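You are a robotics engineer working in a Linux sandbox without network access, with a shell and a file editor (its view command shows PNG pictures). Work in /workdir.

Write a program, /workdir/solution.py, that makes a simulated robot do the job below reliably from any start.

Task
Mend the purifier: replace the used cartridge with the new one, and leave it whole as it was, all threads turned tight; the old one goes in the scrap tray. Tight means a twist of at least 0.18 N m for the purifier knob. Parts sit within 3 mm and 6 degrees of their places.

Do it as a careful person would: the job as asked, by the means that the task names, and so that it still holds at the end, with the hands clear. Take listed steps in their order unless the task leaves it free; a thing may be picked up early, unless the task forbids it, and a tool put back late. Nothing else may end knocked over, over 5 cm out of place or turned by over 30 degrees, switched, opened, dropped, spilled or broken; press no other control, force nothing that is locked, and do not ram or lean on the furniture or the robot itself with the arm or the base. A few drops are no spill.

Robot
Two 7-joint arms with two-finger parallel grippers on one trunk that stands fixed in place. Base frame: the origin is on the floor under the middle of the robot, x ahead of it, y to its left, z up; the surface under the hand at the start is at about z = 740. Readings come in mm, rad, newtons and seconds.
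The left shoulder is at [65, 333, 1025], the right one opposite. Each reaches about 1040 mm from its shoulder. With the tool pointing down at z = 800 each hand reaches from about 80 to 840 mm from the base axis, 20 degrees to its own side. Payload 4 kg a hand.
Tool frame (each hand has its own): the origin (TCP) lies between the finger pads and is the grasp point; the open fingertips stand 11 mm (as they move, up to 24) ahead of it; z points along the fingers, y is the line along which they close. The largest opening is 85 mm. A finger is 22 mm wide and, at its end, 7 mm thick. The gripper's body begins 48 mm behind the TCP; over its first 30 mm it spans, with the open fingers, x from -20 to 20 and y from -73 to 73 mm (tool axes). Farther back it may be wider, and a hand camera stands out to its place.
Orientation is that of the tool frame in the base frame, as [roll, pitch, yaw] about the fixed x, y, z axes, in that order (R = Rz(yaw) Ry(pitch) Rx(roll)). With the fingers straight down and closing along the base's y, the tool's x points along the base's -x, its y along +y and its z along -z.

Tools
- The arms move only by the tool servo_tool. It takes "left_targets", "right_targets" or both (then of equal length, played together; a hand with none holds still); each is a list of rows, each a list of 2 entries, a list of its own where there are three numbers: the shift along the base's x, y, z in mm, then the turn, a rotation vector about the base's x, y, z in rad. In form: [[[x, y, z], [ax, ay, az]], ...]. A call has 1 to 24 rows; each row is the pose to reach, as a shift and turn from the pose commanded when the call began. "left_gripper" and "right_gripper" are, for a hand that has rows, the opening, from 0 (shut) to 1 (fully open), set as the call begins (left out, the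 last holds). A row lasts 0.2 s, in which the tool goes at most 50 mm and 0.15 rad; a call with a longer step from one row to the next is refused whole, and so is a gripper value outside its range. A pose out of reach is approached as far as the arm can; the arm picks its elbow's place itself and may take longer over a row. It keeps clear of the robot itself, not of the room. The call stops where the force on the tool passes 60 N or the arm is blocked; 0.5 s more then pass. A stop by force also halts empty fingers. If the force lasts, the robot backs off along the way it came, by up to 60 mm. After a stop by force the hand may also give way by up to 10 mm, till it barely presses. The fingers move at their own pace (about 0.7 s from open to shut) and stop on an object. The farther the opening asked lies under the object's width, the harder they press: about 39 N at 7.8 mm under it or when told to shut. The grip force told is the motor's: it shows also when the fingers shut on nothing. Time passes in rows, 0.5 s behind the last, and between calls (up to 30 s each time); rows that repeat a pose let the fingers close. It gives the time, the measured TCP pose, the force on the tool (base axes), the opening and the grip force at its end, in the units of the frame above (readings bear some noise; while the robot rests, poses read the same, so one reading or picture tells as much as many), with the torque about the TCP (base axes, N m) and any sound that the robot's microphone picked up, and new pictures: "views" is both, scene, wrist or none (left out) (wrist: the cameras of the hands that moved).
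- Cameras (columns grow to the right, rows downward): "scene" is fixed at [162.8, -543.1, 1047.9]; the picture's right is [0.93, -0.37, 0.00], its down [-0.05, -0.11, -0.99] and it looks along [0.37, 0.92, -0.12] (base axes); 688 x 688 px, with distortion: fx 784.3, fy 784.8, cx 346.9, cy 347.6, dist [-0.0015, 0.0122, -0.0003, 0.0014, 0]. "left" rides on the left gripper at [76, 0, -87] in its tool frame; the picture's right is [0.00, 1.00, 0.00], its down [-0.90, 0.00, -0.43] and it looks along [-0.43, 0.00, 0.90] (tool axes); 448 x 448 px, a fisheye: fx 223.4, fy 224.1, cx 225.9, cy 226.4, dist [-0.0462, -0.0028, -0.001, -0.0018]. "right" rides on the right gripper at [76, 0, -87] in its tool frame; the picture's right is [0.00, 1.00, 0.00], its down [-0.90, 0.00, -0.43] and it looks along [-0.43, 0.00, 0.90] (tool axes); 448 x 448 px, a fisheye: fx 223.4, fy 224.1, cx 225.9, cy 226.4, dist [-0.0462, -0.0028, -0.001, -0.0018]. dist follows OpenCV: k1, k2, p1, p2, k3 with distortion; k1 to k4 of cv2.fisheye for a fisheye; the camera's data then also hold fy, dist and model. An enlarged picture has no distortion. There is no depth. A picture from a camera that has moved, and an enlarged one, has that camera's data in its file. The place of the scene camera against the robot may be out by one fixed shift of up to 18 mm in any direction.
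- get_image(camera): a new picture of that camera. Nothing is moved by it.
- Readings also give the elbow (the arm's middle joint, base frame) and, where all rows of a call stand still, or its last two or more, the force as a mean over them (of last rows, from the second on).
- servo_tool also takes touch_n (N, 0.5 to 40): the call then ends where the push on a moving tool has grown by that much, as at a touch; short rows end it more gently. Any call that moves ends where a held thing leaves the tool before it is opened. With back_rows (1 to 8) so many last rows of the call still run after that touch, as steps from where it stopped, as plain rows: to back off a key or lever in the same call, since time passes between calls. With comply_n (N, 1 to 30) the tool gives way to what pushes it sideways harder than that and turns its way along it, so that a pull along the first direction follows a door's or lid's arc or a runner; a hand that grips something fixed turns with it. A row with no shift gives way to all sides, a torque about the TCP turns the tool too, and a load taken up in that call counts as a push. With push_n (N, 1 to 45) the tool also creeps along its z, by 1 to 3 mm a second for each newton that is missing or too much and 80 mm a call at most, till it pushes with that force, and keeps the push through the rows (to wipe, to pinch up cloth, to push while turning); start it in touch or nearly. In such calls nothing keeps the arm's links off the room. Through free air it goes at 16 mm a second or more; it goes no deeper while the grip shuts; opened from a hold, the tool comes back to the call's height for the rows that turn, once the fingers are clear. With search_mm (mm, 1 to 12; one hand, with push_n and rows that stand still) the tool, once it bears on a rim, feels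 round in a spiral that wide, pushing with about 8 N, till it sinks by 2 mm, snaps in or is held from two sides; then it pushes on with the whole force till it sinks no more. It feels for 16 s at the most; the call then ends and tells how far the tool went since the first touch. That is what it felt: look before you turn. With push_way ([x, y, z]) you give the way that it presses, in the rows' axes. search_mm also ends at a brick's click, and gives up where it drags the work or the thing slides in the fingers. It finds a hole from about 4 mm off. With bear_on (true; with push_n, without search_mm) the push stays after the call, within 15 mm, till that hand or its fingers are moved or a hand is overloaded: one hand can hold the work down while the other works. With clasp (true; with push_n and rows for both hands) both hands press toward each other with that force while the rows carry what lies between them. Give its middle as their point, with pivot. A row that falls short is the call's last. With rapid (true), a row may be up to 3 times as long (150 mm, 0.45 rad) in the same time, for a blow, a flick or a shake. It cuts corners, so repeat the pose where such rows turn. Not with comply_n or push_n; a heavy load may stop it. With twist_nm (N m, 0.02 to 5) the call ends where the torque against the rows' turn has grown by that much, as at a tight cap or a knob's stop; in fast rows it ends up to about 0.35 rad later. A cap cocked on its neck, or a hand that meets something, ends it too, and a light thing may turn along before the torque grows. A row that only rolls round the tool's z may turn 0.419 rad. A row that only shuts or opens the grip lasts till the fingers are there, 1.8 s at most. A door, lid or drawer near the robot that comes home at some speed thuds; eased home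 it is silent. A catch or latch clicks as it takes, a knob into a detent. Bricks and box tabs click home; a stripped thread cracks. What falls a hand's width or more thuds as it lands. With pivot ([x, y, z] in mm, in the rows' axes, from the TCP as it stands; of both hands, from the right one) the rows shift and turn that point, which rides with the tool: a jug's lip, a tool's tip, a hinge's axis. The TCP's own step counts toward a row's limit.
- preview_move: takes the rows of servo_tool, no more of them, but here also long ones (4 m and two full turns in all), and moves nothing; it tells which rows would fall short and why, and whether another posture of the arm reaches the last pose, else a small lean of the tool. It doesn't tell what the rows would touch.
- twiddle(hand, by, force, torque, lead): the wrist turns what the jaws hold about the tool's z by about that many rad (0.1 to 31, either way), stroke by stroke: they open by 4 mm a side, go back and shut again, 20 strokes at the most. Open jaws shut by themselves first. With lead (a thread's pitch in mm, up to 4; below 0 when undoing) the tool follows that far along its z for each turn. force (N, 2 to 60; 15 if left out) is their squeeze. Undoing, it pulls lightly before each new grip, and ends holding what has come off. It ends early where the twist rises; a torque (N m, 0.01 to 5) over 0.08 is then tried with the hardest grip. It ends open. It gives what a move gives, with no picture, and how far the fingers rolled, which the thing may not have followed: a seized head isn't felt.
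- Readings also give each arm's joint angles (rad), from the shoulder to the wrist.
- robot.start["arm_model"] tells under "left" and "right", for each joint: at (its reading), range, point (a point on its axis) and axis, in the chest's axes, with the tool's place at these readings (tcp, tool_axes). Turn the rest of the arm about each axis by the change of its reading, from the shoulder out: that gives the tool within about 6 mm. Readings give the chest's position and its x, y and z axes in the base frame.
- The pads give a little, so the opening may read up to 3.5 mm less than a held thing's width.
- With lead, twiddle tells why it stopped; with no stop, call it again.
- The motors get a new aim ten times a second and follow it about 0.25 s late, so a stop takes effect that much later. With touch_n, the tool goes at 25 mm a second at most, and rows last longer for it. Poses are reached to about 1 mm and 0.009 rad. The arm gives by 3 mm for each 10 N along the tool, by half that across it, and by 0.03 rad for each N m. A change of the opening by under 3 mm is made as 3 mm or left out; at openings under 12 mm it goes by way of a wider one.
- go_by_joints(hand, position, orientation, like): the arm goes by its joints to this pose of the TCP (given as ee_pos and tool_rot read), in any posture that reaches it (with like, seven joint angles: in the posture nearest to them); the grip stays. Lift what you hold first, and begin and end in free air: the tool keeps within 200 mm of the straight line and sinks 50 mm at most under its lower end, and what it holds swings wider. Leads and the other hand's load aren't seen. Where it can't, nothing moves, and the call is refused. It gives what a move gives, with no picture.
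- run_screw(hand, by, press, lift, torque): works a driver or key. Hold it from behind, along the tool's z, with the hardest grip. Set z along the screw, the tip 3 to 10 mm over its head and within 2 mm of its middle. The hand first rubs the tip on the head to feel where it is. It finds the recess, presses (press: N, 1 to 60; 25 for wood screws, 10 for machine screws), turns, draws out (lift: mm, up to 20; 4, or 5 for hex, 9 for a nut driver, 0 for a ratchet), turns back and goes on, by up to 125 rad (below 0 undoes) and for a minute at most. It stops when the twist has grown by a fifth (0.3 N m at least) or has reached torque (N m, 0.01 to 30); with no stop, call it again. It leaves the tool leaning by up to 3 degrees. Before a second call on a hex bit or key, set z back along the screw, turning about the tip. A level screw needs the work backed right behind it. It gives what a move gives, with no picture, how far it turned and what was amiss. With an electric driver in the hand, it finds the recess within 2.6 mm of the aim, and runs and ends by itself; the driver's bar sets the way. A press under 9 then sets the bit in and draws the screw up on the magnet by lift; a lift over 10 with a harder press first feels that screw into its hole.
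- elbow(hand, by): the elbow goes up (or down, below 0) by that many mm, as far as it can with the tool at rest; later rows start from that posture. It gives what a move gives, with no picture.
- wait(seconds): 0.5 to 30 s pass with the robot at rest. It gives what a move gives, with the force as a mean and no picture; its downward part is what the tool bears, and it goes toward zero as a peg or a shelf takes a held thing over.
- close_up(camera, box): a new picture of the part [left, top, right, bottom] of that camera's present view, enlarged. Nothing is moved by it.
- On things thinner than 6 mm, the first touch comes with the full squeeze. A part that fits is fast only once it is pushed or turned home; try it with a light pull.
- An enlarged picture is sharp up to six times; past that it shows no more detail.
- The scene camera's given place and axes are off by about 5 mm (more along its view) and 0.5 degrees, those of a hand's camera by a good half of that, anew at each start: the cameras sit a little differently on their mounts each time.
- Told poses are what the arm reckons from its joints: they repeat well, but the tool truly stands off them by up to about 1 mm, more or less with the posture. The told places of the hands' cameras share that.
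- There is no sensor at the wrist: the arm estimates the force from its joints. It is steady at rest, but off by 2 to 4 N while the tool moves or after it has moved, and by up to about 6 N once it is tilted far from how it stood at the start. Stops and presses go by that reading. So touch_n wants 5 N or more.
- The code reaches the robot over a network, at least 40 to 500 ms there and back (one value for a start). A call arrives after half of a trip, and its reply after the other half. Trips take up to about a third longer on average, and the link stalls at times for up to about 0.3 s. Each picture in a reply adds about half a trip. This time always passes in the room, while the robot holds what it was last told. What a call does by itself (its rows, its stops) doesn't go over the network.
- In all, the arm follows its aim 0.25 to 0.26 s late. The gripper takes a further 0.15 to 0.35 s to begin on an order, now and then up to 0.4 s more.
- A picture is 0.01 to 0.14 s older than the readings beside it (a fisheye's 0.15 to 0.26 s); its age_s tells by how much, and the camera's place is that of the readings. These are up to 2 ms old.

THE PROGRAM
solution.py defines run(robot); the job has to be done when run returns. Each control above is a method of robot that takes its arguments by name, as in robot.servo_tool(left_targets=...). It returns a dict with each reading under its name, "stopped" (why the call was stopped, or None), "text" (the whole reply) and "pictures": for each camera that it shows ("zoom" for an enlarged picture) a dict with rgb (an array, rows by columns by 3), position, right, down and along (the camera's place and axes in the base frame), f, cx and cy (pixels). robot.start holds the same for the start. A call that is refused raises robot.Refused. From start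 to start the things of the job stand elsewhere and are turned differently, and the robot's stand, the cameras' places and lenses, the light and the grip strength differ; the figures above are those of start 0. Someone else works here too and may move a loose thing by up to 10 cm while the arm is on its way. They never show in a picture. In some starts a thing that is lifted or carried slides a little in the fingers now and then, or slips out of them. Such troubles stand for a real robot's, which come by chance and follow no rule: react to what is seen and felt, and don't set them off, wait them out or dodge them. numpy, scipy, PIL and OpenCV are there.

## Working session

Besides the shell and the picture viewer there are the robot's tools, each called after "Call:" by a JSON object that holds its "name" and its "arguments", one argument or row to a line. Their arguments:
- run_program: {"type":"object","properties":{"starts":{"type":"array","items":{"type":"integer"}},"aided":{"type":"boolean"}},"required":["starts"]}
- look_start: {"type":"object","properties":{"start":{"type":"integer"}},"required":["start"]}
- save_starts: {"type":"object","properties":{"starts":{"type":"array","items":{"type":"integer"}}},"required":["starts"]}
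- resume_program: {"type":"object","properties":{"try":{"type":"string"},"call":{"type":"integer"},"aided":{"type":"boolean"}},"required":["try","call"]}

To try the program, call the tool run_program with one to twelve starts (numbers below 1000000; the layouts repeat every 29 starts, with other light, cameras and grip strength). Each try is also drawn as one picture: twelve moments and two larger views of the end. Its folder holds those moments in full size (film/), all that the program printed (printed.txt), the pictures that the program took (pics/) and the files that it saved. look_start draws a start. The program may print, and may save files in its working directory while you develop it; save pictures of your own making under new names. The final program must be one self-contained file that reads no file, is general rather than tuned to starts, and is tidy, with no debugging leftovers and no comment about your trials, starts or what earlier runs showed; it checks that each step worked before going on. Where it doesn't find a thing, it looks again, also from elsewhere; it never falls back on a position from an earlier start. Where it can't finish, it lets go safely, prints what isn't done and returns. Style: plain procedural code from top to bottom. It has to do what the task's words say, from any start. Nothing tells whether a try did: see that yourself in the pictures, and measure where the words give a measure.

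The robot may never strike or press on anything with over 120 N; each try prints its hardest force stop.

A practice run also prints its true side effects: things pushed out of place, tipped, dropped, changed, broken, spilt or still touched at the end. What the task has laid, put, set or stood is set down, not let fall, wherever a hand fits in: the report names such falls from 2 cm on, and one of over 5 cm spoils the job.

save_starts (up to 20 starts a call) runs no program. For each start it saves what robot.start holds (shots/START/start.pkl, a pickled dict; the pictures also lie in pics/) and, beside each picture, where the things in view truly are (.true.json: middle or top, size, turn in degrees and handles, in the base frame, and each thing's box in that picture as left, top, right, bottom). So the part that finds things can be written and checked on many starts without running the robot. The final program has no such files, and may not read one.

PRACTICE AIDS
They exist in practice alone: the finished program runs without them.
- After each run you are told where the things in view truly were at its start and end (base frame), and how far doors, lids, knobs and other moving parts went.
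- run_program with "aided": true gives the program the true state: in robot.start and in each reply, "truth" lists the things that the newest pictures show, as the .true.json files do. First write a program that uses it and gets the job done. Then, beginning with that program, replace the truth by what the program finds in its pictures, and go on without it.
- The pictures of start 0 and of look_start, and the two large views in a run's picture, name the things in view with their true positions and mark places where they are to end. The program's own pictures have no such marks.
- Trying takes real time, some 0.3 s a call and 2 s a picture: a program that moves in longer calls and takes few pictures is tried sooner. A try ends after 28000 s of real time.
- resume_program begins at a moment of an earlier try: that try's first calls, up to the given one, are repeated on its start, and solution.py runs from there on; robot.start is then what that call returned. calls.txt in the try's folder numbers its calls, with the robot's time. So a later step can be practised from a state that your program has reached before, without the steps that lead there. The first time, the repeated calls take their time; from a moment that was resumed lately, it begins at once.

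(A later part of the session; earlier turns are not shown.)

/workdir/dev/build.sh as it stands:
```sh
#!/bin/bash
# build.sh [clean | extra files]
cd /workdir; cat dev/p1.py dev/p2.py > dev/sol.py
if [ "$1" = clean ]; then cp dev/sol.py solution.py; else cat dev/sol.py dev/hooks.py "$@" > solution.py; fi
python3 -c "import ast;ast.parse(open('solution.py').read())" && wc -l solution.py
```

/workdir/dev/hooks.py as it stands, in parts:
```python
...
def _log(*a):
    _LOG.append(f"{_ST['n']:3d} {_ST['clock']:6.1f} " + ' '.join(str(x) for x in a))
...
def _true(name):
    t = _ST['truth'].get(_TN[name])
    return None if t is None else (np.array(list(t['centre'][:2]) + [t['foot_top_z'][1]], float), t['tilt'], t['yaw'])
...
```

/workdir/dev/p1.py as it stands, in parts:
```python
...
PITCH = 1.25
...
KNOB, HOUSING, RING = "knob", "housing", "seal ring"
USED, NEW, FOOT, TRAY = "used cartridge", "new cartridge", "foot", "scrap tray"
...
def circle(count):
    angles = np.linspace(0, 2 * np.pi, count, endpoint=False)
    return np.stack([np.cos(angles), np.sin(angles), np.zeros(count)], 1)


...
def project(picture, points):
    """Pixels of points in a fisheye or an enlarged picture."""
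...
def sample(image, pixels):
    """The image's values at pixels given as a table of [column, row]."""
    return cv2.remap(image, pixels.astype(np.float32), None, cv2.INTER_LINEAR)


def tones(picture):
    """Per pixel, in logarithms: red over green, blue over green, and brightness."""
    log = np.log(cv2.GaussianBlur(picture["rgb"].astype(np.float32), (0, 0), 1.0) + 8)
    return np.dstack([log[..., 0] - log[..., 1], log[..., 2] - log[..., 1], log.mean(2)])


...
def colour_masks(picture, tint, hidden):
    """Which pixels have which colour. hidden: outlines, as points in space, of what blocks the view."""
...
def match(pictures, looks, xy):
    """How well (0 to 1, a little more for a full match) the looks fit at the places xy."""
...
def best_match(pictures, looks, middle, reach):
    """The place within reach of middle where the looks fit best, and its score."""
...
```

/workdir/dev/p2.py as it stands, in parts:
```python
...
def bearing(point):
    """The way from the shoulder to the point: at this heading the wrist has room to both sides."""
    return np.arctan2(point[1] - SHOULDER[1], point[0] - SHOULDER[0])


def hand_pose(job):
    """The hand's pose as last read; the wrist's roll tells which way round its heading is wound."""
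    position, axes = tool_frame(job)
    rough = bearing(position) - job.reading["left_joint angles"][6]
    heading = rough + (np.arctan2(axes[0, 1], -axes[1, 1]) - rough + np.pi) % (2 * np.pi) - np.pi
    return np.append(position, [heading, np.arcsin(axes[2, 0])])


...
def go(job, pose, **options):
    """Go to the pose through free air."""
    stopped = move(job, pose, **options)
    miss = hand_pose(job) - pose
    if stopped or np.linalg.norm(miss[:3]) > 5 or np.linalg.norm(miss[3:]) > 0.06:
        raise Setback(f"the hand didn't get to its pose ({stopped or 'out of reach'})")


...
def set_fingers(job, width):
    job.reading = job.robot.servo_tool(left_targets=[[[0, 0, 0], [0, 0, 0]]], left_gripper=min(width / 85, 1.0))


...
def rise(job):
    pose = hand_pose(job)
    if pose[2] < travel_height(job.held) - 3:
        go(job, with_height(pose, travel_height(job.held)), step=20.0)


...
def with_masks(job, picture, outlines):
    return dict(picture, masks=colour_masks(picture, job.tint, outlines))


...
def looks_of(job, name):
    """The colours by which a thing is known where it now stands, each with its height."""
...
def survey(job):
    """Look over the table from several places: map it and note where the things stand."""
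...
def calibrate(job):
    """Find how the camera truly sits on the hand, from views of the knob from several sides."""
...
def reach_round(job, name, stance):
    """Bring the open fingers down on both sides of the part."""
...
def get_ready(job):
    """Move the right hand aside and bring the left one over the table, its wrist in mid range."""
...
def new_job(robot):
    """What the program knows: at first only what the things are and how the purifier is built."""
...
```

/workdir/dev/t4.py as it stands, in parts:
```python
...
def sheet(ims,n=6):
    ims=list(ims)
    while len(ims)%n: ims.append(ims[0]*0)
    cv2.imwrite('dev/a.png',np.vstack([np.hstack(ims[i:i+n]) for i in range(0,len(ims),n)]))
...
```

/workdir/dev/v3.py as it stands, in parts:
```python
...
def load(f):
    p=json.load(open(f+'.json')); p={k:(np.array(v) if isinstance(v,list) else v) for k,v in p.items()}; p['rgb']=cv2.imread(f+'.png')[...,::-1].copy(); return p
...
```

```bash
cd /workdir; for s in 0 3 6 16 27; do echo == $s; grep -E "twidd.*torque" runs/014_start$s/log.txt | sed "s/{.*}//" | cut -c1-330 | tail -2; done; echo; tac runs/014_start0/log.txt | sed -n '1,/fit foot/p' | tac | sed "s/{'by.*}//; s/array//g"| cut -c1-230 | head -16; echo; grep -B7 "didn't come to rest" runs/014_start0/log.txt | sed 's/array//g'| cut -c1-210; grep -E "match|fit" runs/014_start4/log.txt | sed 's/array//g'| tail -8 | cut -c1-150
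```

```text
== 0
248  730.6     twidd 0  [555.4, 151.3, 891.9] [3.128, 0.005, 2.78] F [-0.6, 0.0, 0.5] Tz 0.03 w 54.0 0.0 j7 2.67 el [359.1, 365.9, 1319.3] ['fingers rolled: 12.566', 'strokes: 5']
250  754.2     twidd 0  [555.0, 152.3, 890.7] [-3.14, 0.002, -0.515] F [-0.2, 0.9, -0.6] Tz 0.01 w 53.6 0.0 j7 0.119 el [307.1, 262.0, 1359.0] ['fingers rolled: 0.035', 'strokes: 2', 'stopped: the twist at the wrist rose to the torque asked for']
== 3
226  734.8     twidd 0  [482.4, 106.8, 889.1] [3.129, -0.012, 2.648] F [-0.2, 1.5, 1.1] Tz 0.03 w 54.0 0.0 j7 2.585 el [347.1, 351.0, 1332.0] ['fingers rolled: 12.566', 'strokes: 5']
228  758.1     twidd 0  [483.0, 106.7, 890.6] [3.136, 0.0, -0.859] F [0.3, 1.7, 0.4] Tz 0.07 w 54.0 0.1 j7 0.257 el [276.0, 260.3, 1379.1] ['fingers rolled: 0.192', 'strokes: 2', 'stopped: the twist at the wrist rose to the torque asked for']
== 6
224  667.6     twidd 0  [468.6, 40.5, 891.2] [3.14, -0.007, 2.515] F [-0.3, -0.4, -1.8] Tz 0.1 w 54.4 0.2 j7 2.609 el [359.0, 307.9, 1320.1] ['fingers rolled: 12.566', 'strokes: 5']
226  691.2     twidd 0  [468.7, 40.5, 891.3] [-3.141, -0.005, -1.002] F [-0.7, 0.7, -0.4] Tz 0.02 w 54.8 0.0 j7 0.258 el [278.0, 227.0, 1370.1] ['fingers rolled: 0.192', 'strokes: 2', 'stopped: the twist at the wrist rose to the torque asked for']
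== 16
232  706.2     twidd 0  [563.9, 71.3, 891.7] [3.135, 0.002, 2.651] F [-0.3, 0.8, -0.3] Tz -0.03 w 54.5 0.1 j7 2.728 el [380.9, 307.9, 1296.1] ['fingers rolled: 12.566', 'strokes: 5']
234  729.5     twidd 0  [565.2, 70.0, 890.7] [3.138, 0.0, -0.681] F [0.2, 0.7, 0.9] Tz -0.05 w 53.9 0.1 j7 0.152 el [323.6, 220.0, 1334.0] ['fingers rolled: 0.192', 'strokes: 2', 'stopped: the twist at the wrist rose to the torque asked for']
== 27
245  813.6     twidd 0  [644.3, 200.7, 890.4] [3.131, -0.002, 2.897] F [1.0, -1.0, -0.1] Tz 0.09 w 54.3 0.0 j7 2.815 el [391.0, 365.1, 1282.0] ['fingers rolled: 12.566', 'strokes: 5']
247  838.0     twidd 0  [644.6, 200.8, 890.8] [3.138, 0.002, -0.405] F [1.3, -1.9, -0.1] Tz -0.02 w 55.1 0.1 j7 0.173 el [361.0, 275.9, 1313.0] ['fingers rolled: 0.035', 'strokes: 2', 'stopped: the twist at the wrist rose to the torque asked for']

235  544.0   fit foot  [ 1.21 -3.49  0.22  0.  ] share 0.89 at [554.32 152.57 761.78] err (([  -9.68,   15.57, -113.22]), 0)
235  544.0 LOCATE foot [554.31 152.57 762.  ] true (([564., 137., 875.]), 0, -122.0)
236  545.8     servo 3  [554.6, 152.6, 924.7] [-3.138, 0.005, -0.354] F [-2.4, 1.1, 0.3] Tz 0.1 w 36.1 38.4 j7 0.099 el [282.0, 229.2, 1368.0] 
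237  545.8   fit knob held [ 0.06  0.52 -0.29  0.  ] share 0.93 at [554.47 152.1  923.49] err (([-0.53, -0.9 ,  0.49]), 0)
237  545.8 HOLD knob [0.06 0.52 1.21] 0.004
238  547.2     servo 2  [554.4, 152.8, 925.0] [3.136, -0.004, -0.354] F [-1.1, 1.1, -0.8] Tz 0.06 w 36.1 39.4 j7 0.106 el [281.1, 232.1, 1369.0] 
239  548.2     servo 2  [554.1, 153.6, 906.8] [-3.138, -0.014, -0.354] F [0.2, 1.6, -0.3] Tz 0.03 w 36.1 38.7 j7 0.105 el [284.2, 228.9, 1366.1] 
240  549.2     servo 2  [554.4, 153.7, 905.8] [3.134, 0.002, -0.354] F [0.2, 1.7, -0.7] Tz 0.05 w 36.1 38.8 j7 0.11 el [287.9, 229.3, 1364.0] 
241  550.5     servo 3 {'touch_n': 7.0} [554.5, 153.0, 900.7] [-3.138, -0.007, -0.354] F [-0.6, 0.5, 0.0] Tz -0.01 w 36.1 38.8 j7 0.103 el [288.1, 227.1, 1363.1] 
242  552.5     servo 10 {'touch_n': 7.0} [554.2, 152.4, 897.0] [-3.14, -0.007, -0.354] F [-0.3, 1.2, 0.6] Tz 0.04 w 36.1 39.1 j7 0.105 el [288.9, 227.1, 1361.9] ['stopped in row 7 (left hand): TOUCH']
243  554.0     servo 8 {'touch_n': 7.0} [554.2, 152.4, 897.0] [-3.141, -0.007, -0.354] F [-0.3, 1.3, 0.5] Tz 0.03 w 36.1 38.7 j7 0.105 el [288.9, 227.1, 1361.9] ['stopped in row 5 (left hand): TOUCH']
244  604.5     twidd 0  [555.2, 152.0, 896.3] [-3.131, -0.005, 2.786] F [-0.1, 1.1, 0.1] Tz 0.02 w 54.0 0.0 j7 2.714 el [355.8, 365.0, 1322.0] ['fingers rolled: 12.566', 'strokes: 5']
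245  605.5     servo 2  [554.0, 152.0, 894.1] [3.138, 0.0, 2.786] F [-0.6, 1.3, 0.7] Tz 0.04 w 54.0 0.0 j7 2.698 el [353.9, 363.0, 1323.8] 
246  668.5     twidd 0  [555.6, 152.1, 893.7] [3.135, 0.005, 2.784] F [-0.5, 1.5, 0.5] Tz -0.04 w 53.6 0.1 j7 2.679 el [357.8, 367.0, 1320.0] ['fingers rolled: 12.566', 'strokes: 5']
247  669.6     servo 2  [554.2, 152.6, 891.8] [-3.14, -0.005, 2.784] F [-1.1, 0.3, -0.4] Tz -0.04 w 53.6 0.0 j7 2.686 el [359.0, 368.1, 1318.0] 
248  730.6     twidd 0  [555.4, 151.3, 891.9] [3.128, 0.005, 2.78] F [-0.6, 0.0, 0.5] Tz 0.03 w 54.0 0.0 j7 2.67 el [359.1, 365.9, 1319.3] ['fingers rolled: 12.566', 'strokes: 5']

167  460.0 HOLD seal ring [0.14 1.03 9.6 ] 0.009
168  461.4     servo 2  [554.6, 153.2, 925.0] [-3.141, -0.011, -0.354] F [-2.9, -0.4, -0.3] Tz 0.03 w 36.9 38.5 j7 0.099 el [279.1, 231.9, 1370.0] 
169  462.5     servo 2  [554.5, 154.2, 907.0] [3.14, -0.011, -0.354] F [0.1, 2.0, 0.3] Tz -0.02 w 36.9 38.8 j7 0.105 el [285.0, 229.9, 1365.9] 
170  463.5     servo 2  [554.5, 153.2, 906.2] [-3.133, -0.002, -0.354] F [-1.4, 1.7, -0.4] Tz 0.03 w 36.9 38.7 j7 0.094 el [287.0, 226.9, 1363.8] 
171  465.8     servo 8 {'touch_n': 7.0} [554.6, 153.2, 872.0] [3.138, -0.008, -0.354] F [-0.9, -1.2, 1.9] Tz 0.13 w 36.9 38.7 j7 0.11 el [299.0, 224.9, 1355.1] 
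172  468.4     servo 10 {'touch_n': 7.0} [554.4, 153.1, 863.3] [3.14, -0.008, -0.352] F [-0.6, 0.1, 1.0] Tz 0.05 w 36.9 38.9 j7 0.11 el [303.1, 223.1, 1352.0] ['stopped in row 10 (left hand): TOUCH']
173  469.9     servo 5 {'touch_n': 7.0} [554.4, 153.1, 863.2] [3.142, -0.009, -0.354] F [-0.4, 0.6, 0.9] Tz 0.06 w 36.9 38.2 j7 0.11 el [303.1, 224.1, 1351.9] ['stopped in row 4 (left hand): TOUCH']
173  469.9 bring raised Setback the seal ring didn't come to rest where it should (-4 mm off)
116  363.6   match 1 not table not blue from [679.81 100.92 762.  ] 40 -> [677.7  102.85] 0.55
125  372.2   match 4 not table not blue from [679.81 100.92 762.  ] 130 -> [680.85 104.14] 0.72
125  372.2   match 4 not table not blue from [679.81 100.92 762.  ] 1000 -> [680.85 104.14] 0.72
125  372.2   match 4 dark ground from [695.71 337.58 820.  ] 130 -> [696.11 337.49] 1.02
125  372.2   match 4 red not red from [548.01 383.66 770.  ] 130 -> [548.25 383.62] 1.05
125  372.2   match 4 dark ground from [542.06 103.96 764.  ] 130 -> [542.2  103.27] 1.04
125  372.2   match 4 white ground from [635.92 237.2  842.  ] 130 -> [636.02 236.86] 1.04
127  375.1   match 1 not table not blue from [679.81 100.92 762.  ] 40 -> [685.06  95.28] 0.59
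```

View /workdir/runs/014_start0/film.png

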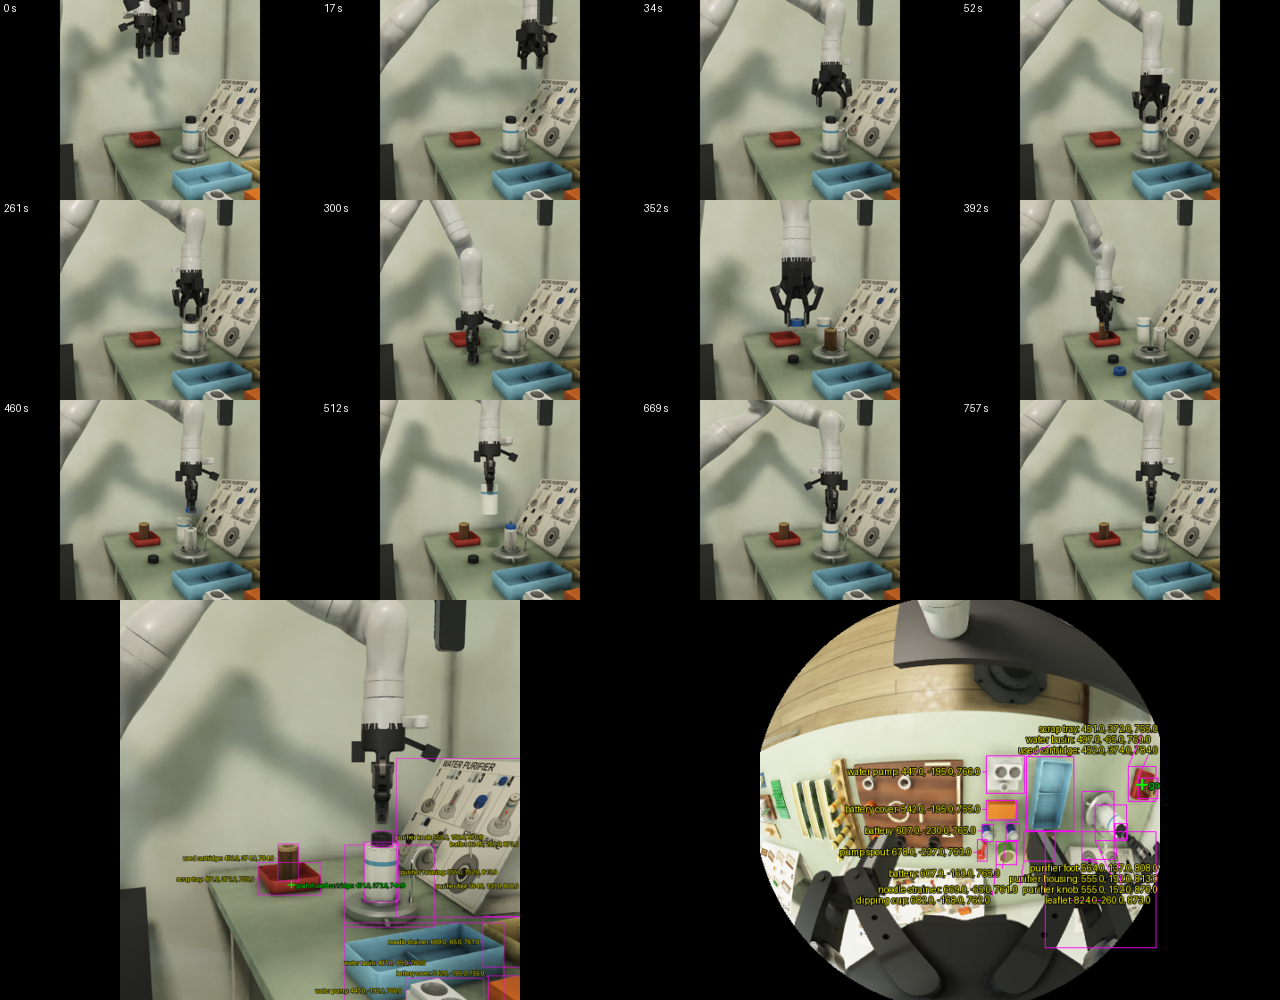

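```bash
cd /workdir; cat > dev/t8.py <<'E'
from t4 import *
TN={KNOB:'purifier knob',HOUSING:'purifier housing',RING:'seal ring',USED:'used cartridge',NEW:'new cartridge',TRAY:'scrap tray'}
def fish(pat):
    for d in sorted(glob.glob(pat)):
        try: F=pickle.load(open(d+'/fish.pkl','rb'))
        except Exception: continue
        for f in F:
            if f['tint'] is None: continue
            f['run']=d[5:]; yield f
def show(pic):
    m=pic['masks']; im=np.zeros(pic['rgb'].shape,'u1')
    for k,c in (('seen',(90,0,90)),('table',(0,140,0)),('dark',(50,50,50)),('white',(255,255,255)),('blue',(255,80,0)),('tan',(0,170,230)),('red',(0,0,255))): im[m[k]>0]=c
    return im
if __name__=='__main__':
  acc={}; ims=[]; got=set()
  for f in fish(sys.argv[1]):
    cam=f['shot'][0]['position']
    if abs(f['tcp'][0][2]-1060)<3: continue
    name=min(f['places'],key=lambda n:np.linalg.norm(f['places'][n][:2]-cam[:2])+(n==TRAY)*8)
    if np.linalg.norm(f['places'][name][:2]-cam[:2])>12: continue
    job=SimpleNamespace(**f); pic=with_masks(job,*f['shot']); L=looks_of(job,name)
    xy,s=best_match([pic],L,f['places'][name],40); key=(name,f['built'][-1] if name==FOOT and f['built'] else '')
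    parts=[match([pic],[(l[0],l[1],1.0,l[3])],f['places'][name][None])[0]/1.05 for l in L]
    acc.setdefault(key,[]).append([s,np.linalg.norm(xy-f['places'][name][:2])]+parts)
    if s<.85 and (f['run'],key) not in got: got.add((f['run'],key)); ims+=[cv2.resize(x[30:260,110:340],(300,300)) for x in (pic['rgb'][...,::-1],show(pic))]
  for k,v in acc.items(): v=np.array(v); print(k,len(v),'min %.2f'%v[:,0].min(),'off %.1f'%v[:,1].max(),v[:,2:].min(0))
  if ims: sheet(ims[:12])
E
python3 dev/t8.py 'runs/014_*'; grep -E "HOLD|fit seal" runs/014_start0/log.txt | sed 's/array//g' | awk '$1>150 && $1<200' | cut -c1-170; grep -h -A0 "TOUCH" runs/014_start{3,6,16,27}/log.txt | awk '{print $9}' | uniq | tr '\n' ' '; grep -B3 "doesn't show between" runs/014_start27/log.txt | sed 's/array//g' | cut -c1-200 | head -4
```

```text
('foot', 'knob') 12 min 0.63 off 7.4 [0.64 0.19 0.74 0.92 0.88 0.65 0.98]
('knob', '') 11 min 1.05 off 6.3 [0.98 0.82 0.71 1.   1.  ]
('foot', 'housing') 16 min 0.79 off 10.1 [1.   0.15 0.96 0.92 1.   1.  ]
('housing', '') 11 min 1.05 off 1.4 [1. 1. 1. 1.]
('foot', 'seal ring') 20 min 0.49 off 7.7 [0.55 0.1  0.9  0.92 1.   0.9  1.  ]
('seal ring', '') 10 min 1.05 off 2.3 [1.   0.73 1.   1.   1.  ]
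('foot', 'used cartridge') 5 min 0.89 off 4.0 [0.54 0.31 1.   0.92 1.   1.   1.  ]
('scrap tray', '') 5 min 1.05 off 6.8 [1.   1.   0.91 1.  ]
('used cartridge', '') 5 min 1.05 off 1.9 [1. 1. 1. 1. 1.]
('new cartridge', '') 6 min 1.04 off 5.5 [0.44 0.99 0.64 0.78 0.71]
('foot', '') 5 min 0.95 off 6.2 [0.7  0.5  0.9  0.92]
('foot', 'new cartridge') 11 min 0.81 off 3.5 [0.77 0.34 1.   0.92 1.   1.   1.  ]
156  444.6   fit seal ring  [-0.04  1.13  1.32  0.  ] share 1.00 at [398.83  58.63 754.68] err (([-0.17, -0.37, -1.32]), 0)
160  449.9   fit seal ring held [ 0.37  0.49 -0.26  0.01] share 0.88 at [398.82  58.73 756.06] err (([-0.18, -0.27,  0.06]), 0)
160  449.9 HOLD seal ring [0.37 0.49 8.24] 0.011
167  460.0   fit seal ring held [0.23 1.03 1.1  0.01] share 0.94 at [554.77 152.13 915.4 ] err (([-1.23,  0.13, -1.6 ]), 1)
167  460.0 HOLD seal ring [0.14 1.03 9.6 ] 0.009
187  483.6   fit seal ring held [-0.21  0.74 -4.24  0.01] share 0.91 at [554.71 153.29 920.74] err (([-1.29,  0.29, -1.26]), 1)
187  483.6 HOLD seal ring [-0.28  0.74  4.26] 0.011
198  496.8   fit seal ring  [-0.22 -1.21  1.54  0.  ] share 1.00 at [554.93 152.06 856.46] err (([-0.07,  0.06, -1.54]), 0)
766.3]  833.9] 834.0]  764.5]  817.3]  834.7] 834.6]  867.1]  856.9]  896.7]  766.8] 766.9]  834.0] 834.1]  765.1]  818.0]  835.3]  866.9]  856.1] 856.2]  897.6]  764.6] 764.7]  834.8]  763.3]  818.2]  835.6]  886.5] 886.7]  867.2] 867.1]  869.3]  857.9] 857.5]  897.7]  772.2]  834.9] 834.7]  765.4]  817.7]  836.1] 836.0]  896.7]  867.3] 867.4]  856.5]  897.4] 132  449.8     servo 3  [806.0, 352.4, 849.7] [3.14, -0.3, 0.632] F [1.0, -0.3, -0.2] Tz 0.17 w 67.1 0.1 j7 -0.644 el [428.1, 288.0, 1225.0] 
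133  452.6     servo 9 {'touch_n': 7.0} [805.3, 353.4, 813.4] [3.14, -0.3, 0.632] F [1.6, 0.6, -0.6] Tz 0.03 w 67.1 0.0 j7 -0.649 el [434.9, 286.8, 1212.1] 
134  452.6   fit new cartridge held [-11.45  -4.62   4.5    0.55] share 0.19 at [794.82 351.46 812.71] err (([71.82, 38.46, -7.29]), 0)
134  452.6 see_between_fingers raised Setback the new cartridge doesn't show between the fingers
```

View /workdir/dev/a.png

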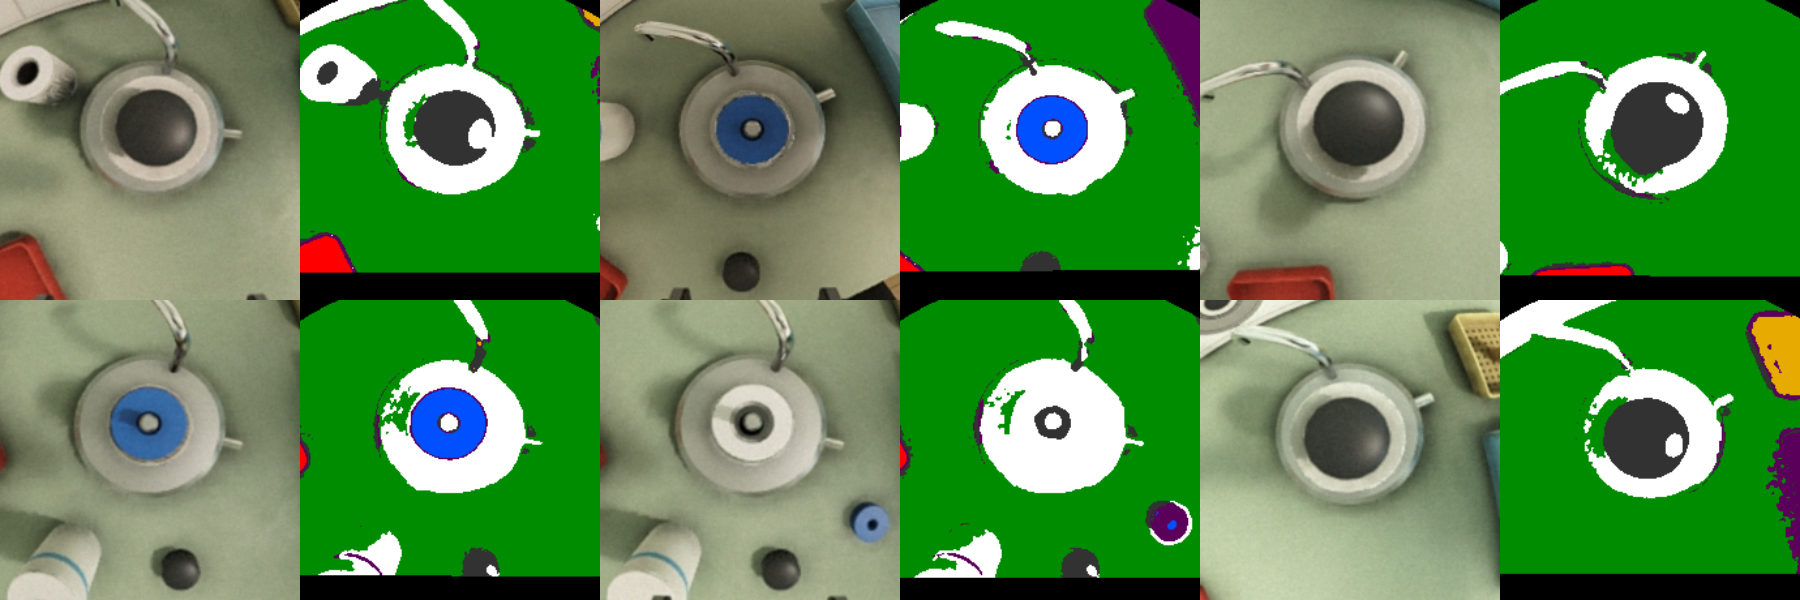

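```bash
cd /workdir; cat > dev/t9.py <<'E'
from t8 import *
acc={}
for f in fish(sys.argv[1]):
    pic=f['shot'][0]; job=SimpleNamespace(**f); tone=tones(pic); m=colour_masks(pic,f['tint'],f['shot'][1])
    L=np.median(tone[...,2][m['table']>0])
    for name in (RING,USED,KNOB,HOUSING,NEW):
        t=f['truth'].get(TN[name])
        if t is None or f['held']==name or (name in f['built'] and f['built'][-1]!=name): continue
        top=np.array(list(t['centre'][:2])+[t['foot_top_z'][1]-(3 if name==KNOB else 0)])
        px=project(pic,top+circle(16)*{RING:13,USED:17,KNOB:10,HOUSING:20,NEW:17}[name])[None]
        if sample(m['seen'],px).min()<1: continue
        v=np.median(sample(tone,px)[0],0)-np.append(f['tint'],L); acc.setdefault(name,[]).append(v)
for k,v in acc.items(): print(k,len(v)); print(np.percentile(v,[0,3,50,97,100],axis=0).T)
E
python3 dev/t9.py 'runs/014_*'
cat > dev/x1.py <<'E'

def _yaw(job, tag):
    job.robot.get_image(camera='left'); k = _true(KNOB); f = _true(FOOT); h = _true(HOUSING)
    _log('X', tag, 'heading %.1f' % np.degrees(hand_pose(job)[3]), 'Tz', job.reading['left_torque'][2], 'knob', k and (k[0][2], k[2]), 'foot', f and f[2], 'housing', h and h[2], job.reading['text'].split('\n')[-3:] if 'twid' in tag else '')
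def _turn(job, a):
    job.reading = job.robot.servo_tool(left_targets=[[[0, 0, 0], [0, 0, a]]] * 4)
def _run(robot):
    job = new_job(robot); get_ready(job); survey(job); calibrate(job)
    pose = reach_round(job, KNOB, [bearing(job.places[FOOT]) - 0.3, 0.0])
    _yaw(job, 'start'); set_fingers(job, 0); _yaw(job, 'shut')
    for i in range(8): _turn(job, 0.015); _yaw(job, 'undo')
    _turn(job, 0.4); _turn(job, 0.4); _yaw(job, 'undo')
    for i in range(2):
        job.reading = job.robot.twiddle(hand='left', by=2 * np.pi, force=20, torque=0.3, lead=PITCH); _yaw(job, 'twid 0.3')
    go(job, np.append(pose[:3], [hand_pose(job)[3], 0])); set_fingers(job, 0); _yaw(job, 'shut')
    for i in range(8): _turn(job, 0.015); _yaw(job, 'undo')
    _turn(job, 0.3); _yaw(job, 'undo')
    for i in range(24): _turn(job, -0.03); _yaw(job, 'tighten')
    set_fingers(job, 60); rise(job); _yaw(job, 'end')
E
dev/build.sh dev/x1.py
```

```text
knob 84
[[ 0.01  0.02  0.05  0.07  0.07]
 [ 0.06  0.07  0.1   0.12  0.12]
 [-1.09 -1.07 -0.93 -0.69 -0.47]]
new cartridge 69
[[0.04 0.04 0.05 0.07 0.07]
 [0.1  0.11 0.14 0.16 0.17]
 [0.3  0.3  0.4  0.52 0.53]]
housing 78
[[0.04 0.04 0.06 0.07 0.08]
 [0.09 0.09 0.14 0.15 0.15]
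 [0.27 0.3  0.39 0.54 0.59]]
seal ring 74
[[-0.55 -0.54 -0.49 -0.07 -0.04]
 [ 0.35  0.37  0.6   0.68  0.68]
 [-0.51 -0.46 -0.29  0.06  0.13]]
used cartridge 36
[[ 0.18  0.18  0.2   0.23  0.23]
 [-0.3  -0.3  -0.27 -0.23 -0.23]
 [-0.49 -0.43 -0.14  0.01  0.02]]
873 solution.py
```

Call:
{"name": "run_program", "arguments": {
  "starts": [0,16],
  "aided": true
}}

```text
start 0: the program ran to its end; ended at 157 s after 132 calls; force stops 0; side effects: none; picture: runs/015_start0/film.png
truly, at the start (base frame, mm): purifier foot middle [564.0, 137.0, 808.0], turned -122.0 degrees; new cartridge middle [634.0, 221.0, 780.0], turned -121.0 degrees; purifier housing middle [555.0, 152.0, 813.0], turned -122.0 degrees; purifier knob middle [555.0, 152.0, 876.0], turned -122.0 degrees; scrap tray top [451.0, 372.0, 744.0], turned -92.0 degrees; water basin middle [497.0, -65.0, 760.0], turned -90.0 degrees; scrap tray middle [451.0, 372.0, 755.0], turned -92.0 degrees; water pump middle [447.0, -195.0, 766.0], turned -90.0 degrees; battery cover middle [542.0, -195.0, 755.0], turned -90.0 degrees; battery middle [607.0, -160.0, 765.0], turned -90.0 degrees; battery middle [607.0, -230.0, 765.0], turned -90.0 degrees; noodle strainer middle [669.0, -65.0, 761.0], turned -90.0 degrees
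truly, at the end (base frame, mm): purifier foot middle [558.0, 136.0, 808.0], turned -139.0 degrees; new cartridge middle [634.0, 221.0, 780.0], turned -121.0 degrees; purifier housing middle [554.0, 153.0, 813.0], turned -139.0 degrees; purifier knob middle [554.0, 153.0, 876.0], turned -162.0 degrees; scrap tray top [451.0, 372.0, 744.0], turned -92.0 degrees; water basin middle [497.0, -65.0, 760.0], turned -90.0 degrees; noodle strainer middle [669.0, -65.0, 761.0], turned -90.0 degrees; leaflet middle [824.0, 260.0, 873.0], turned -100.0 degrees; scrap tray middle [451.0, 372.0, 755.0], turned -92.0 degrees; battery middle [607.0, -160.0, 765.0], turned -90.0 degrees; water pump middle [447.0, -195.0, 766.0], turned -90.0 degrees; dipping cup middle [682.0, -168.0, 762.0], turned -90.0 degrees; battery cover middle [542.0, -195.0, 755.0], turned -90.0 degrees; battery middle [607.0, -230.0, 765.0], turned -90.0 degrees; pump spout middle [678.0, -237.0, 753.0], turned 80.0 degrees

start 16: the program ran to its end; ended at 157 s after 132 calls; force stops 0; side effects: none; picture: runs/015_start16/film.png
truly, at the start (base frame, mm): purifier foot middle [577.0, 61.0, 808.0], turned -101.0 degrees; new cartridge middle [718.0, 325.0, 780.0], turned -87.0 degrees; purifier housing middle [564.0, 72.0, 813.0], turned -101.0 degrees; purifier knob middle [564.0, 72.0, 876.0], turned -101.0 degrees; scrap tray top [518.0, 347.0, 744.0], turned -68.0 degrees; scrap tray middle [518.0, 347.0, 755.0], turned -68.0 degrees; water basin middle [547.0, -115.0, 760.0], turned -90.0 degrees; water pump middle [497.0, -245.0, 766.0], turned -90.0 degrees; battery cover middle [592.0, -245.0, 755.0], turned -90.0 degrees; leaflet middle [858.0, 210.0, 873.0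], turned -89.0 degrees; battery middle [657.0, -210.0, 765.0], turned -90.0 degrees
truly, at the end (base frame, mm): purifier foot middle [574.0, 57.0, 808.0], turned -119.0 degrees; new cartridge middle [718.0, 325.0, 780.0], turned -87.0 degrees; purifier housing middle [564.0, 72.0, 813.0], turned -119.0 degrees; purifier knob middle [564.0, 72.0, 876.0], turned -144.0 degrees; scrap tray top [518.0, 347.0, 744.0], turned -68.0 degrees; water basin middle [547.0, -115.0, 760.0], turned -90.0 degrees; noodle strainer middle [719.0, -115.0, 761.0], turned -90.0 degrees; scrap tray middle [518.0, 347.0, 755.0], turned -68.0 degrees; leaflet middle [858.0, 210.0, 873.0], turned -89.0 degrees; battery middle [657.0, -210.0, 765.0], turned -90.0 degrees; battery cover middle [592.0, -245.0, 755.0], turned -90.0 degrees; water pump middle [497.0, -245.0, 766.0], turned -90.0 degrees; dipping cup middle [732.0, -218.0, 762.0], turned -90.0 degrees; battery middle [657.0, -280.0, 765.0], turned -90.0 degrees; pump spout middle [728.0, -287.0, 753.0], turned 80.0 degrees
```

```bash
cd /workdir; paste <(grep " X " runs/015_start0/log.txt | sed 's/np.float64//; s/heading//; s/housing/h/; s/(888.0), //' | cut -c14-200 | sed "s/\['.*fingers/fingers/") <(grep " X " runs/015_start16/log.txt | sed 's/np.float64//; s/heading//; s/housing/h/; s/(888.0), //' | cut -c14-200| sed "s/\['.*fingers/fingers/") | cut -c1-300
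```

```text
start  -37.8 Tz 0.08 knob (-122.0) foot -122.0 h -122.0 	start  -45.2 Tz 0.07 knob (-101.0) foot -101.0 h -101.0 
shut  -37.8 Tz 0.09 knob (-122.0) foot -122.0 h -122.0 	shut  -45.1 Tz 0.03 knob (-101.0) foot -101.0 h -101.0 
undo  -36.9 Tz 0.07 knob (-122.0) foot -122.0 h -122.0 	undo  -44.2 Tz -0.03 knob (-100.0) foot -101.0 h -101.0 
undo  -36.0 Tz 0.01 knob (-121.0) foot -122.0 h -122.0 	undo  -43.4 Tz -0.04 knob (-99.0) foot -101.0 h -101.0 
undo  -35.1 Tz 0.11 knob (-120.0) foot -122.0 h -122.0 	undo  -42.7 Tz -0.01 knob (-99.0) foot -101.0 h -101.0 
undo  -34.4 Tz 0.05 knob (-119.0) foot -122.0 h -122.0 	undo  -41.6 Tz -0.01 knob (-98.0) foot -101.0 h -101.0 
undo  -33.4 Tz 0.05 knob (-118.0) foot -122.0 h -122.0 	undo  -40.8 Tz -0.06 knob (-97.0) foot -101.0 h -101.0 
undo  -32.4 Tz 0.07 knob (-117.0) foot -122.0 h -122.0 	undo  -39.8 Tz -0.03 knob (-96.0) foot -101.0 h -101.0 
undo  -31.9 Tz 0.09 knob (-116.0) foot -122.0 h -122.0 	undo  -39.3 Tz -0.02 knob (-95.0) foot -101.0 h -101.0 
undo  -30.8 Tz 0.08 knob (-115.0) foot -122.0 h -122.0 	undo  -38.3 Tz -0.05 knob (-94.0) foot -101.0 h -101.0 
undo  14.9 Tz -0.03 knob (-70.0) foot -122.0 h -122.0 	undo  7.7 Tz -0.02 knob (-48.0) foot -101.0 h -101.0 
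twid 0.3  -68.8 Tz 0.02 knob (-144.0) foot -123.0 h -123.0 fingers rolled: 1.239', 'strokes: 3', 'stopped: the twist at the wrist rose to the torque asked for']	twid 0.3  -81.1 Tz 0.15 knob (-127.0) foot -104.0 h -104.0 fingers rolled: 1.204', 'strokes: 3', 'stopped: the twist at the wrist rose to t
twid 0.3  -71.1 Tz 0.06 knob (-147.0) foot -124.0 h -124.0 fingers rolled: 0.017', 'strokes: 2', 'stopped: the twist at the wrist rose to the torque asked for']	twid 0.3  -82.4 Tz -0.01 knob (-128.0) foot -104.0 h -104.0 fingers rolled: 0.0', 'strokes: 2', 'stopped: the twist at the wrist rose to th
shut  -71.2 Tz -0.15 knob (-147.0) foot -124.0 h -124.0 	shut  -82.4 Tz -0.1 knob (-128.0) foot -104.0 h -104.0 
undo  -70.7 Tz 0.06 knob (-146.0) foot -124.0 h -124.0 	undo  -81.7 Tz -0.16 knob (-128.0) foot -104.0 h -104.0 
undo  -69.9 Tz -0.39 knob (-146.0) foot -123.0 h -123.0 	undo  -80.8 Tz -0.12 knob (-127.0) foot -103.0 h -103.0 
undo  -69.1 Tz -0.45 knob (-145.0) foot -122.0 h -122.0 	undo  -80.1 Tz -0.07 knob (-126.0) foot -102.0 h -102.0 
undo  -68.1 Tz 0.08 knob (-144.0) foot -122.0 h -122.0 	undo  -79.3 Tz -0.31 knob (-125.0) foot -102.0 h -102.0 
undo  -67.3 Tz 0.01 knob (-143.0) foot -121.0 h -121.0 	undo  -78.5 Tz -0.17 knob (-125.0) foot -101.0 h -101.0 
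undo  -66.3 Tz 0.0 knob (-142.0) foot -121.0 h -121.0 	undo  -77.7 Tz -0.03 knob (-124.0) foot -101.0 h -101.0 
undo  -65.6 Tz -0.28 knob (-142.0) foot -120.0 h -120.0 	undo  -76.5 Tz 0.1 knob (-123.0) foot -100.0 h -100.0 
undo  -64.7 Tz -0.2 knob (-141.0) foot -119.0 h -119.0 	undo  -75.6 Tz 0.17 knob (-122.0) foot -99.0 h -99.0 
undo  -47.3 Tz -0.15 knob (-124.0) foot -119.0 h -119.0 	undo  -58.1 Tz -0.09 knob (-104.0) foot -97.0 h -97.0 
tighten  -48.6 Tz 0.17 knob (-125.0) foot -119.0 h -119.0 	tighten  -59.6 Tz 0.2 knob (-106.0) foot -97.0 h -97.0 
tighten  -50.6 Tz 0.28 knob (-127.0) foot -119.0 h -119.0 	tighten  -61.2 Tz 0.36 knob (-107.0) foot -97.0 h -97.0 
tighten  -52.1 Tz 0.23 knob (-128.0) foot -119.0 h -119.0 	tighten  -63.2 Tz -0.18 knob (-109.0) foot -98.0 h -98.0 
tighten  -53.7 Tz 0.27 knob (-130.0) foot -119.0 h -119.0 	tighten  -64.7 Tz 0.3 knob (-111.0) foot -98.0 h -98.0 
tighten  -55.4 Tz 0.39 knob (-131.0) foot -119.0 h -119.0 	tighten  -66.6 Tz 0.31 knob (-113.0) foot -98.0 h -98.0 
tighten  -57.4 Tz 0.34 knob (-133.0) foot -119.0 h -119.0 	tighten  -68.4 Tz 0.15 knob (-115.0) foot -99.0 h -99.0 
tighten  -59.2 Tz -0.14 knob (-135.0) foot -119.0 h -119.0 	tighten  -69.8 Tz 0.37 knob (-116.0) foot -99.0 h -99.0 
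tighten  -60.8 Tz 0.09 knob (-136.0) foot -120.0 h -120.0 	tighten  -71.5 Tz 0.49 knob (-117.0) foot -99.0 h -99.0 
tighten  -62.2 Tz 0.39 knob (-138.0) foot -121.0 h -121.0 	tighten  -73.1 Tz 0.35 knob (-119.0) foot -100.0 h -100.0 
tighten  -64.2 Tz 0.1 knob (-139.0) foot -122.0 h -122.0 	tighten  -75.1 Tz 0.33 knob (-121.0) foot -101.0 h -101.0 
tighten  -65.8 Tz 0.18 knob (-141.0) foot -123.0 h -123.0 	tighten  -77.0 Tz 0.02 knob (-122.0) foot -102.0 h -102.0 
tighten  -67.7 Tz 0.13 knob (-143.0) foot -124.0 h -124.0 	tighten  -78.7 Tz 0.35 knob (-124.0) foot -103.0 h -103.0 
tighten  -69.4 Tz 0.13 knob (-144.0) foot -125.0 h -125.0 	tighten  -80.2 Tz 0.12 knob (-125.0) foot -104.0 h -104.0 
tighten  -70.8 Tz -0.01 knob (-145.0) foot -126.0 h -126.0 	tighten  -81.7 Tz 0.33 knob (-127.0) foot -105.0 h -105.0 
tighten  -72.8 Tz 0.07 knob (-147.0) foot -127.0 h -127.0 	tighten  -83.5 Tz 0.11 knob (-128.0) foot -107.0 h -107.0 
tighten  -74.6 Tz -0.04 knob (-149.0) foot -128.0 h -128.0 	tighten  -85.4 Tz 0.18 knob (-130.0) foot -108.0 h -108.0 
tighten  -76.3 Tz 0.09 knob (-151.0) foot -130.0 h -130.0 	tighten  -87.2 Tz 0.29 knob (-132.0) foot -110.0 h -110.0 
tighten  -77.9 Tz 0.14 knob (-152.0) foot -131.0 h -131.0 	tighten  -89.0 Tz 0.04 knob (-134.0) foot -111.0 h -111.0 
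tighten  -79.5 Tz 0.12 knob (-154.0) foot -132.0 h -132.0 	tighten  -90.5 Tz 0.23 knob (-135.0) foot -112.0 h -112.0 
tighten  -81.4 Tz 0.26 knob (-156.0) foot -133.0 h -133.0 	tighten  -92.3 Tz 0.29 knob (-137.0) foot -114.0 h -114.0 
tighten  -82.9 Tz 0.48 knob (-157.0) foot -134.0 h -134.0 	tighten  -93.8 Tz 0.12 knob (-138.0) foot -115.0 h -115.0 
tighten  -84.9 Tz 0.19 knob (-159.0) foot -136.0 h -136.0 	tighten  -95.3 Tz 0.24 knob (-140.0) foot -116.0 h -116.0 
tighten  -86.5 Tz 0.19 knob (-160.0) foot -138.0 h -138.0 	tighten  -97.5 Tz 0.28 knob (-142.0) foot -117.0 h -117.0 
tighten  -87.9 Tz 0.04 knob (-162.0) foot -139.0 h -139.0 	tighten  -99.5 Tz -0.22 knob (-144.0) foot -119.0 h -119.0 
end  -88.4 Tz -0.09 knob (-162.0) foot -139.0 h -139.0 	end  -99.6 Tz 0.05 knob (-144.0) foot -119.0 h -119.0 
```

```bash
cd /workdir; cat > dev/x2.py <<'E'

def _yaw(job, tag, T=''):
    job.robot.get_image(camera='left'); k = _true(KNOB); f = _true(FOOT)
    ex = [l[:60] for l in job.reading['text'].split('\n') if l and not l.startswith(('clock', 'left_', 'right_', 'chest', 'left joints allow'))]
    _log('X', tag, '%.1f' % np.degrees(hand_pose(job)[3]), 'z', job.reading['left_ee_pos'][2], 'Fz', job.reading['left_force'][2], 'T', T, 'rel', k[2] - f[2], 'foot', f[2], ex or '')
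def _run(robot):
    job = new_job(robot); get_ready(job); survey(job); calibrate(job)
    push = 15 if job.places[FOOT][1] > 120 else 30
    pose = reach_round(job, KNOB, [bearing(job.places[FOOT]) + 1.2, 0.0])
    set_fingers(job, 0)
    job.reading = job.robot.servo_tool(left_targets=[[[0, 0, 0], [0, 0, 0.1 * i]] for i in (1, 2, 3, 4, 4)]); _yaw(job, 'undone')
    for i in range(34):
        T = []
        for j in range(4):
            job.reading = job.robot.servo_tool(left_targets=[[[0, 0, 0], [0, 0, -0.022 * min(k, 2) / 2]] for k in range(1, 5)], push_n=push, bear_on=True)
            T.append(job.reading['left_torque'][2])
        _yaw(job, 't', '%.2f +- %.2f' % (np.mean(T), np.std(T)))
    set_fingers(job, 60); rise(job); _yaw(job, 'end')
E
dev/build.sh dev/x2.py
```

```text
872 solution.py
```

Call:
{"name": "run_program", "arguments": {
  "starts": [0,16],
  "aided": true
}}

```text
start 0: the program ran to its end; ended at 258 s after 210 calls; force stops 0; side effects: none; picture: runs/016_start0/film.png
truly, at the start (base frame, mm): purifier foot middle [564.0, 137.0, 808.0], turned -122.0 degrees; new cartridge middle [634.0, 221.0, 780.0], turned -121.0 degrees; purifier housing middle [555.0, 152.0, 813.0], turned -122.0 degrees; purifier knob middle [555.0, 152.0, 876.0], turned -122.0 degrees; scrap tray top [451.0, 372.0, 744.0], turned -92.0 degrees; water basin middle [497.0, -65.0, 760.0], turned -90.0 degrees; scrap tray middle [451.0, 372.0, 755.0], turned -92.0 degrees; water pump middle [447.0, -195.0, 766.0], turned -90.0 degrees; battery cover middle [542.0, -195.0, 755.0], turned -90.0 degrees; battery middle [607.0, -160.0, 765.0], turned -90.0 degrees; battery middle [607.0, -230.0, 765.0], turned -90.0 degrees; noodle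 strainer middle [669.0, -65.0, 761.0], turned -90.0 degrees
truly, at the end (base frame, mm): purifier foot middle [560.0, 141.0, 808.0], turned -136.0 degrees; new cartridge middle [634.0, 221.0, 780.0], turned -121.0 degrees; purifier housing middle [555.0, 158.0, 813.0], turned -136.0 degrees; purifier knob middle [555.0, 158.0, 876.0], turned -169.0 degrees; scrap tray top [451.0, 372.0, 744.0], turned -92.0 degrees; water basin middle [497.0, -65.0, 760.0], turned -90.0 degrees; noodle strainer middle [669.0, -65.0, 761.0], turned -90.0 degrees; scrap tray middle [451.0, 372.0, 755.0], turned -92.0 degrees; leaflet middle [824.0, 260.0, 873.0], turned -100.0 degrees; battery middle [607.0, -160.0, 765.0], turned -90.0 degrees; water pump middle [447.0, -195.0, 766.0], turned -90.0 degrees; dipping cup middle [682.0, -168.0, 762.0], turned -90.0 degrees; battery cover middle [542.0, -195.0, 755.0], turned -90.0 degrees; battery middle [607.0, -230.0, 765.0], turned -90.0 degrees; pump spout middle [678.0, -237.0, 753.0], turned 80.0 degrees

start 16: the program ran to its end; ended at 263 s after 209 calls; force stops 0; side effects: none; picture: runs/016_start16/film.png
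truly, at the start (base frame, mm): purifier foot middle [577.0, 61.0, 808.0], turned -101.0 degrees; new cartridge middle [718.0, 325.0, 780.0], turned -87.0 degrees; purifier housing middle [564.0, 72.0, 813.0], turned -101.0 degrees; purifier knob middle [564.0, 72.0, 876.0], turned -101.0 degrees; scrap tray top [518.0, 347.0, 744.0], turned -68.0 degrees; scrap tray middle [518.0, 347.0, 755.0], turned -68.0 degrees; water basin middle [547.0, -115.0, 760.0], turned -90.0 degrees; water pump middle [497.0, -245.0, 766.0], turned -90.0 degrees; battery cover middle [592.0, -245.0, 755.0], turned -90.0 degrees; leaflet middle [858.0, 210.0, 873.0], turned -89.0 degrees; battery middle [657.0, -210.0, 765.0], turned -90.0 degrees
truly, at the end (base frame, mm): purifier foot middle [579.0, 58.0, 808.0], turned -112.0 degrees; new cartridge middle [718.0, 325.0, 780.0], turned -87.0 degrees; purifier housing middle [568.0, 72.0, 813.0], turned -118.0 degrees; purifier knob middle [567.0, 71.0, 876.0], turned -145.0 degrees; scrap tray top [518.0, 347.0, 744.0], turned -68.0 degrees; water basin middle [547.0, -115.0, 760.0], turned -90.0 degrees; noodle strainer middle [719.0, -115.0, 761.0], turned -90.0 degrees; scrap tray middle [518.0, 347.0, 755.0], turned -68.0 degrees; battery middle [657.0, -210.0, 765.0], turned -90.0 degrees; leaflet middle [858.0, 210.0, 873.0], turned -89.0 degrees; battery cover middle [592.0, -245.0, 755.0], turned -90.0 degrees; water pump middle [497.0, -245.0, 766.0], turned -90.0 degrees; dipping cup middle [732.0, -218.0, 762.0], turned -90.0 degrees; battery middle [657.0, -280.0, 765.0], turned -90.0 degrees; pump spout middle [728.0, -287.0, 753.0], turned 80.0 degrees
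Traceback (most recent call last):
  File "solution.py", line 852, in run
    try: _run(_Robot(robot))
         ~~~~^^^^^^^^^^^^^^^
  File "solution.py", line 872, in _run
    set_fingers(job, 60); rise(job); _yaw(job, 'end')
                          ~~~~^^^^^
  File "solution.py", line 422, in rise
    go(job, with_height(pose, travel_height(job.held)), step=20.0)
    ~~^^^^^^^^^^^^^^^^^^^^^^^^^^^^^^^^^^^^^^^^^^^^^^^^^^^^^^^^^^^^
  File "solution.py", line 393, in go
    raise Setback(f"the hand didn't get to its pose ({stopped or 'out of reach'})")
<run_path>.Setback: the hand didn't get to its pose (stopped in row 3 (left hand): the held thing left the tool; the commanded pose is now the measured one)
```

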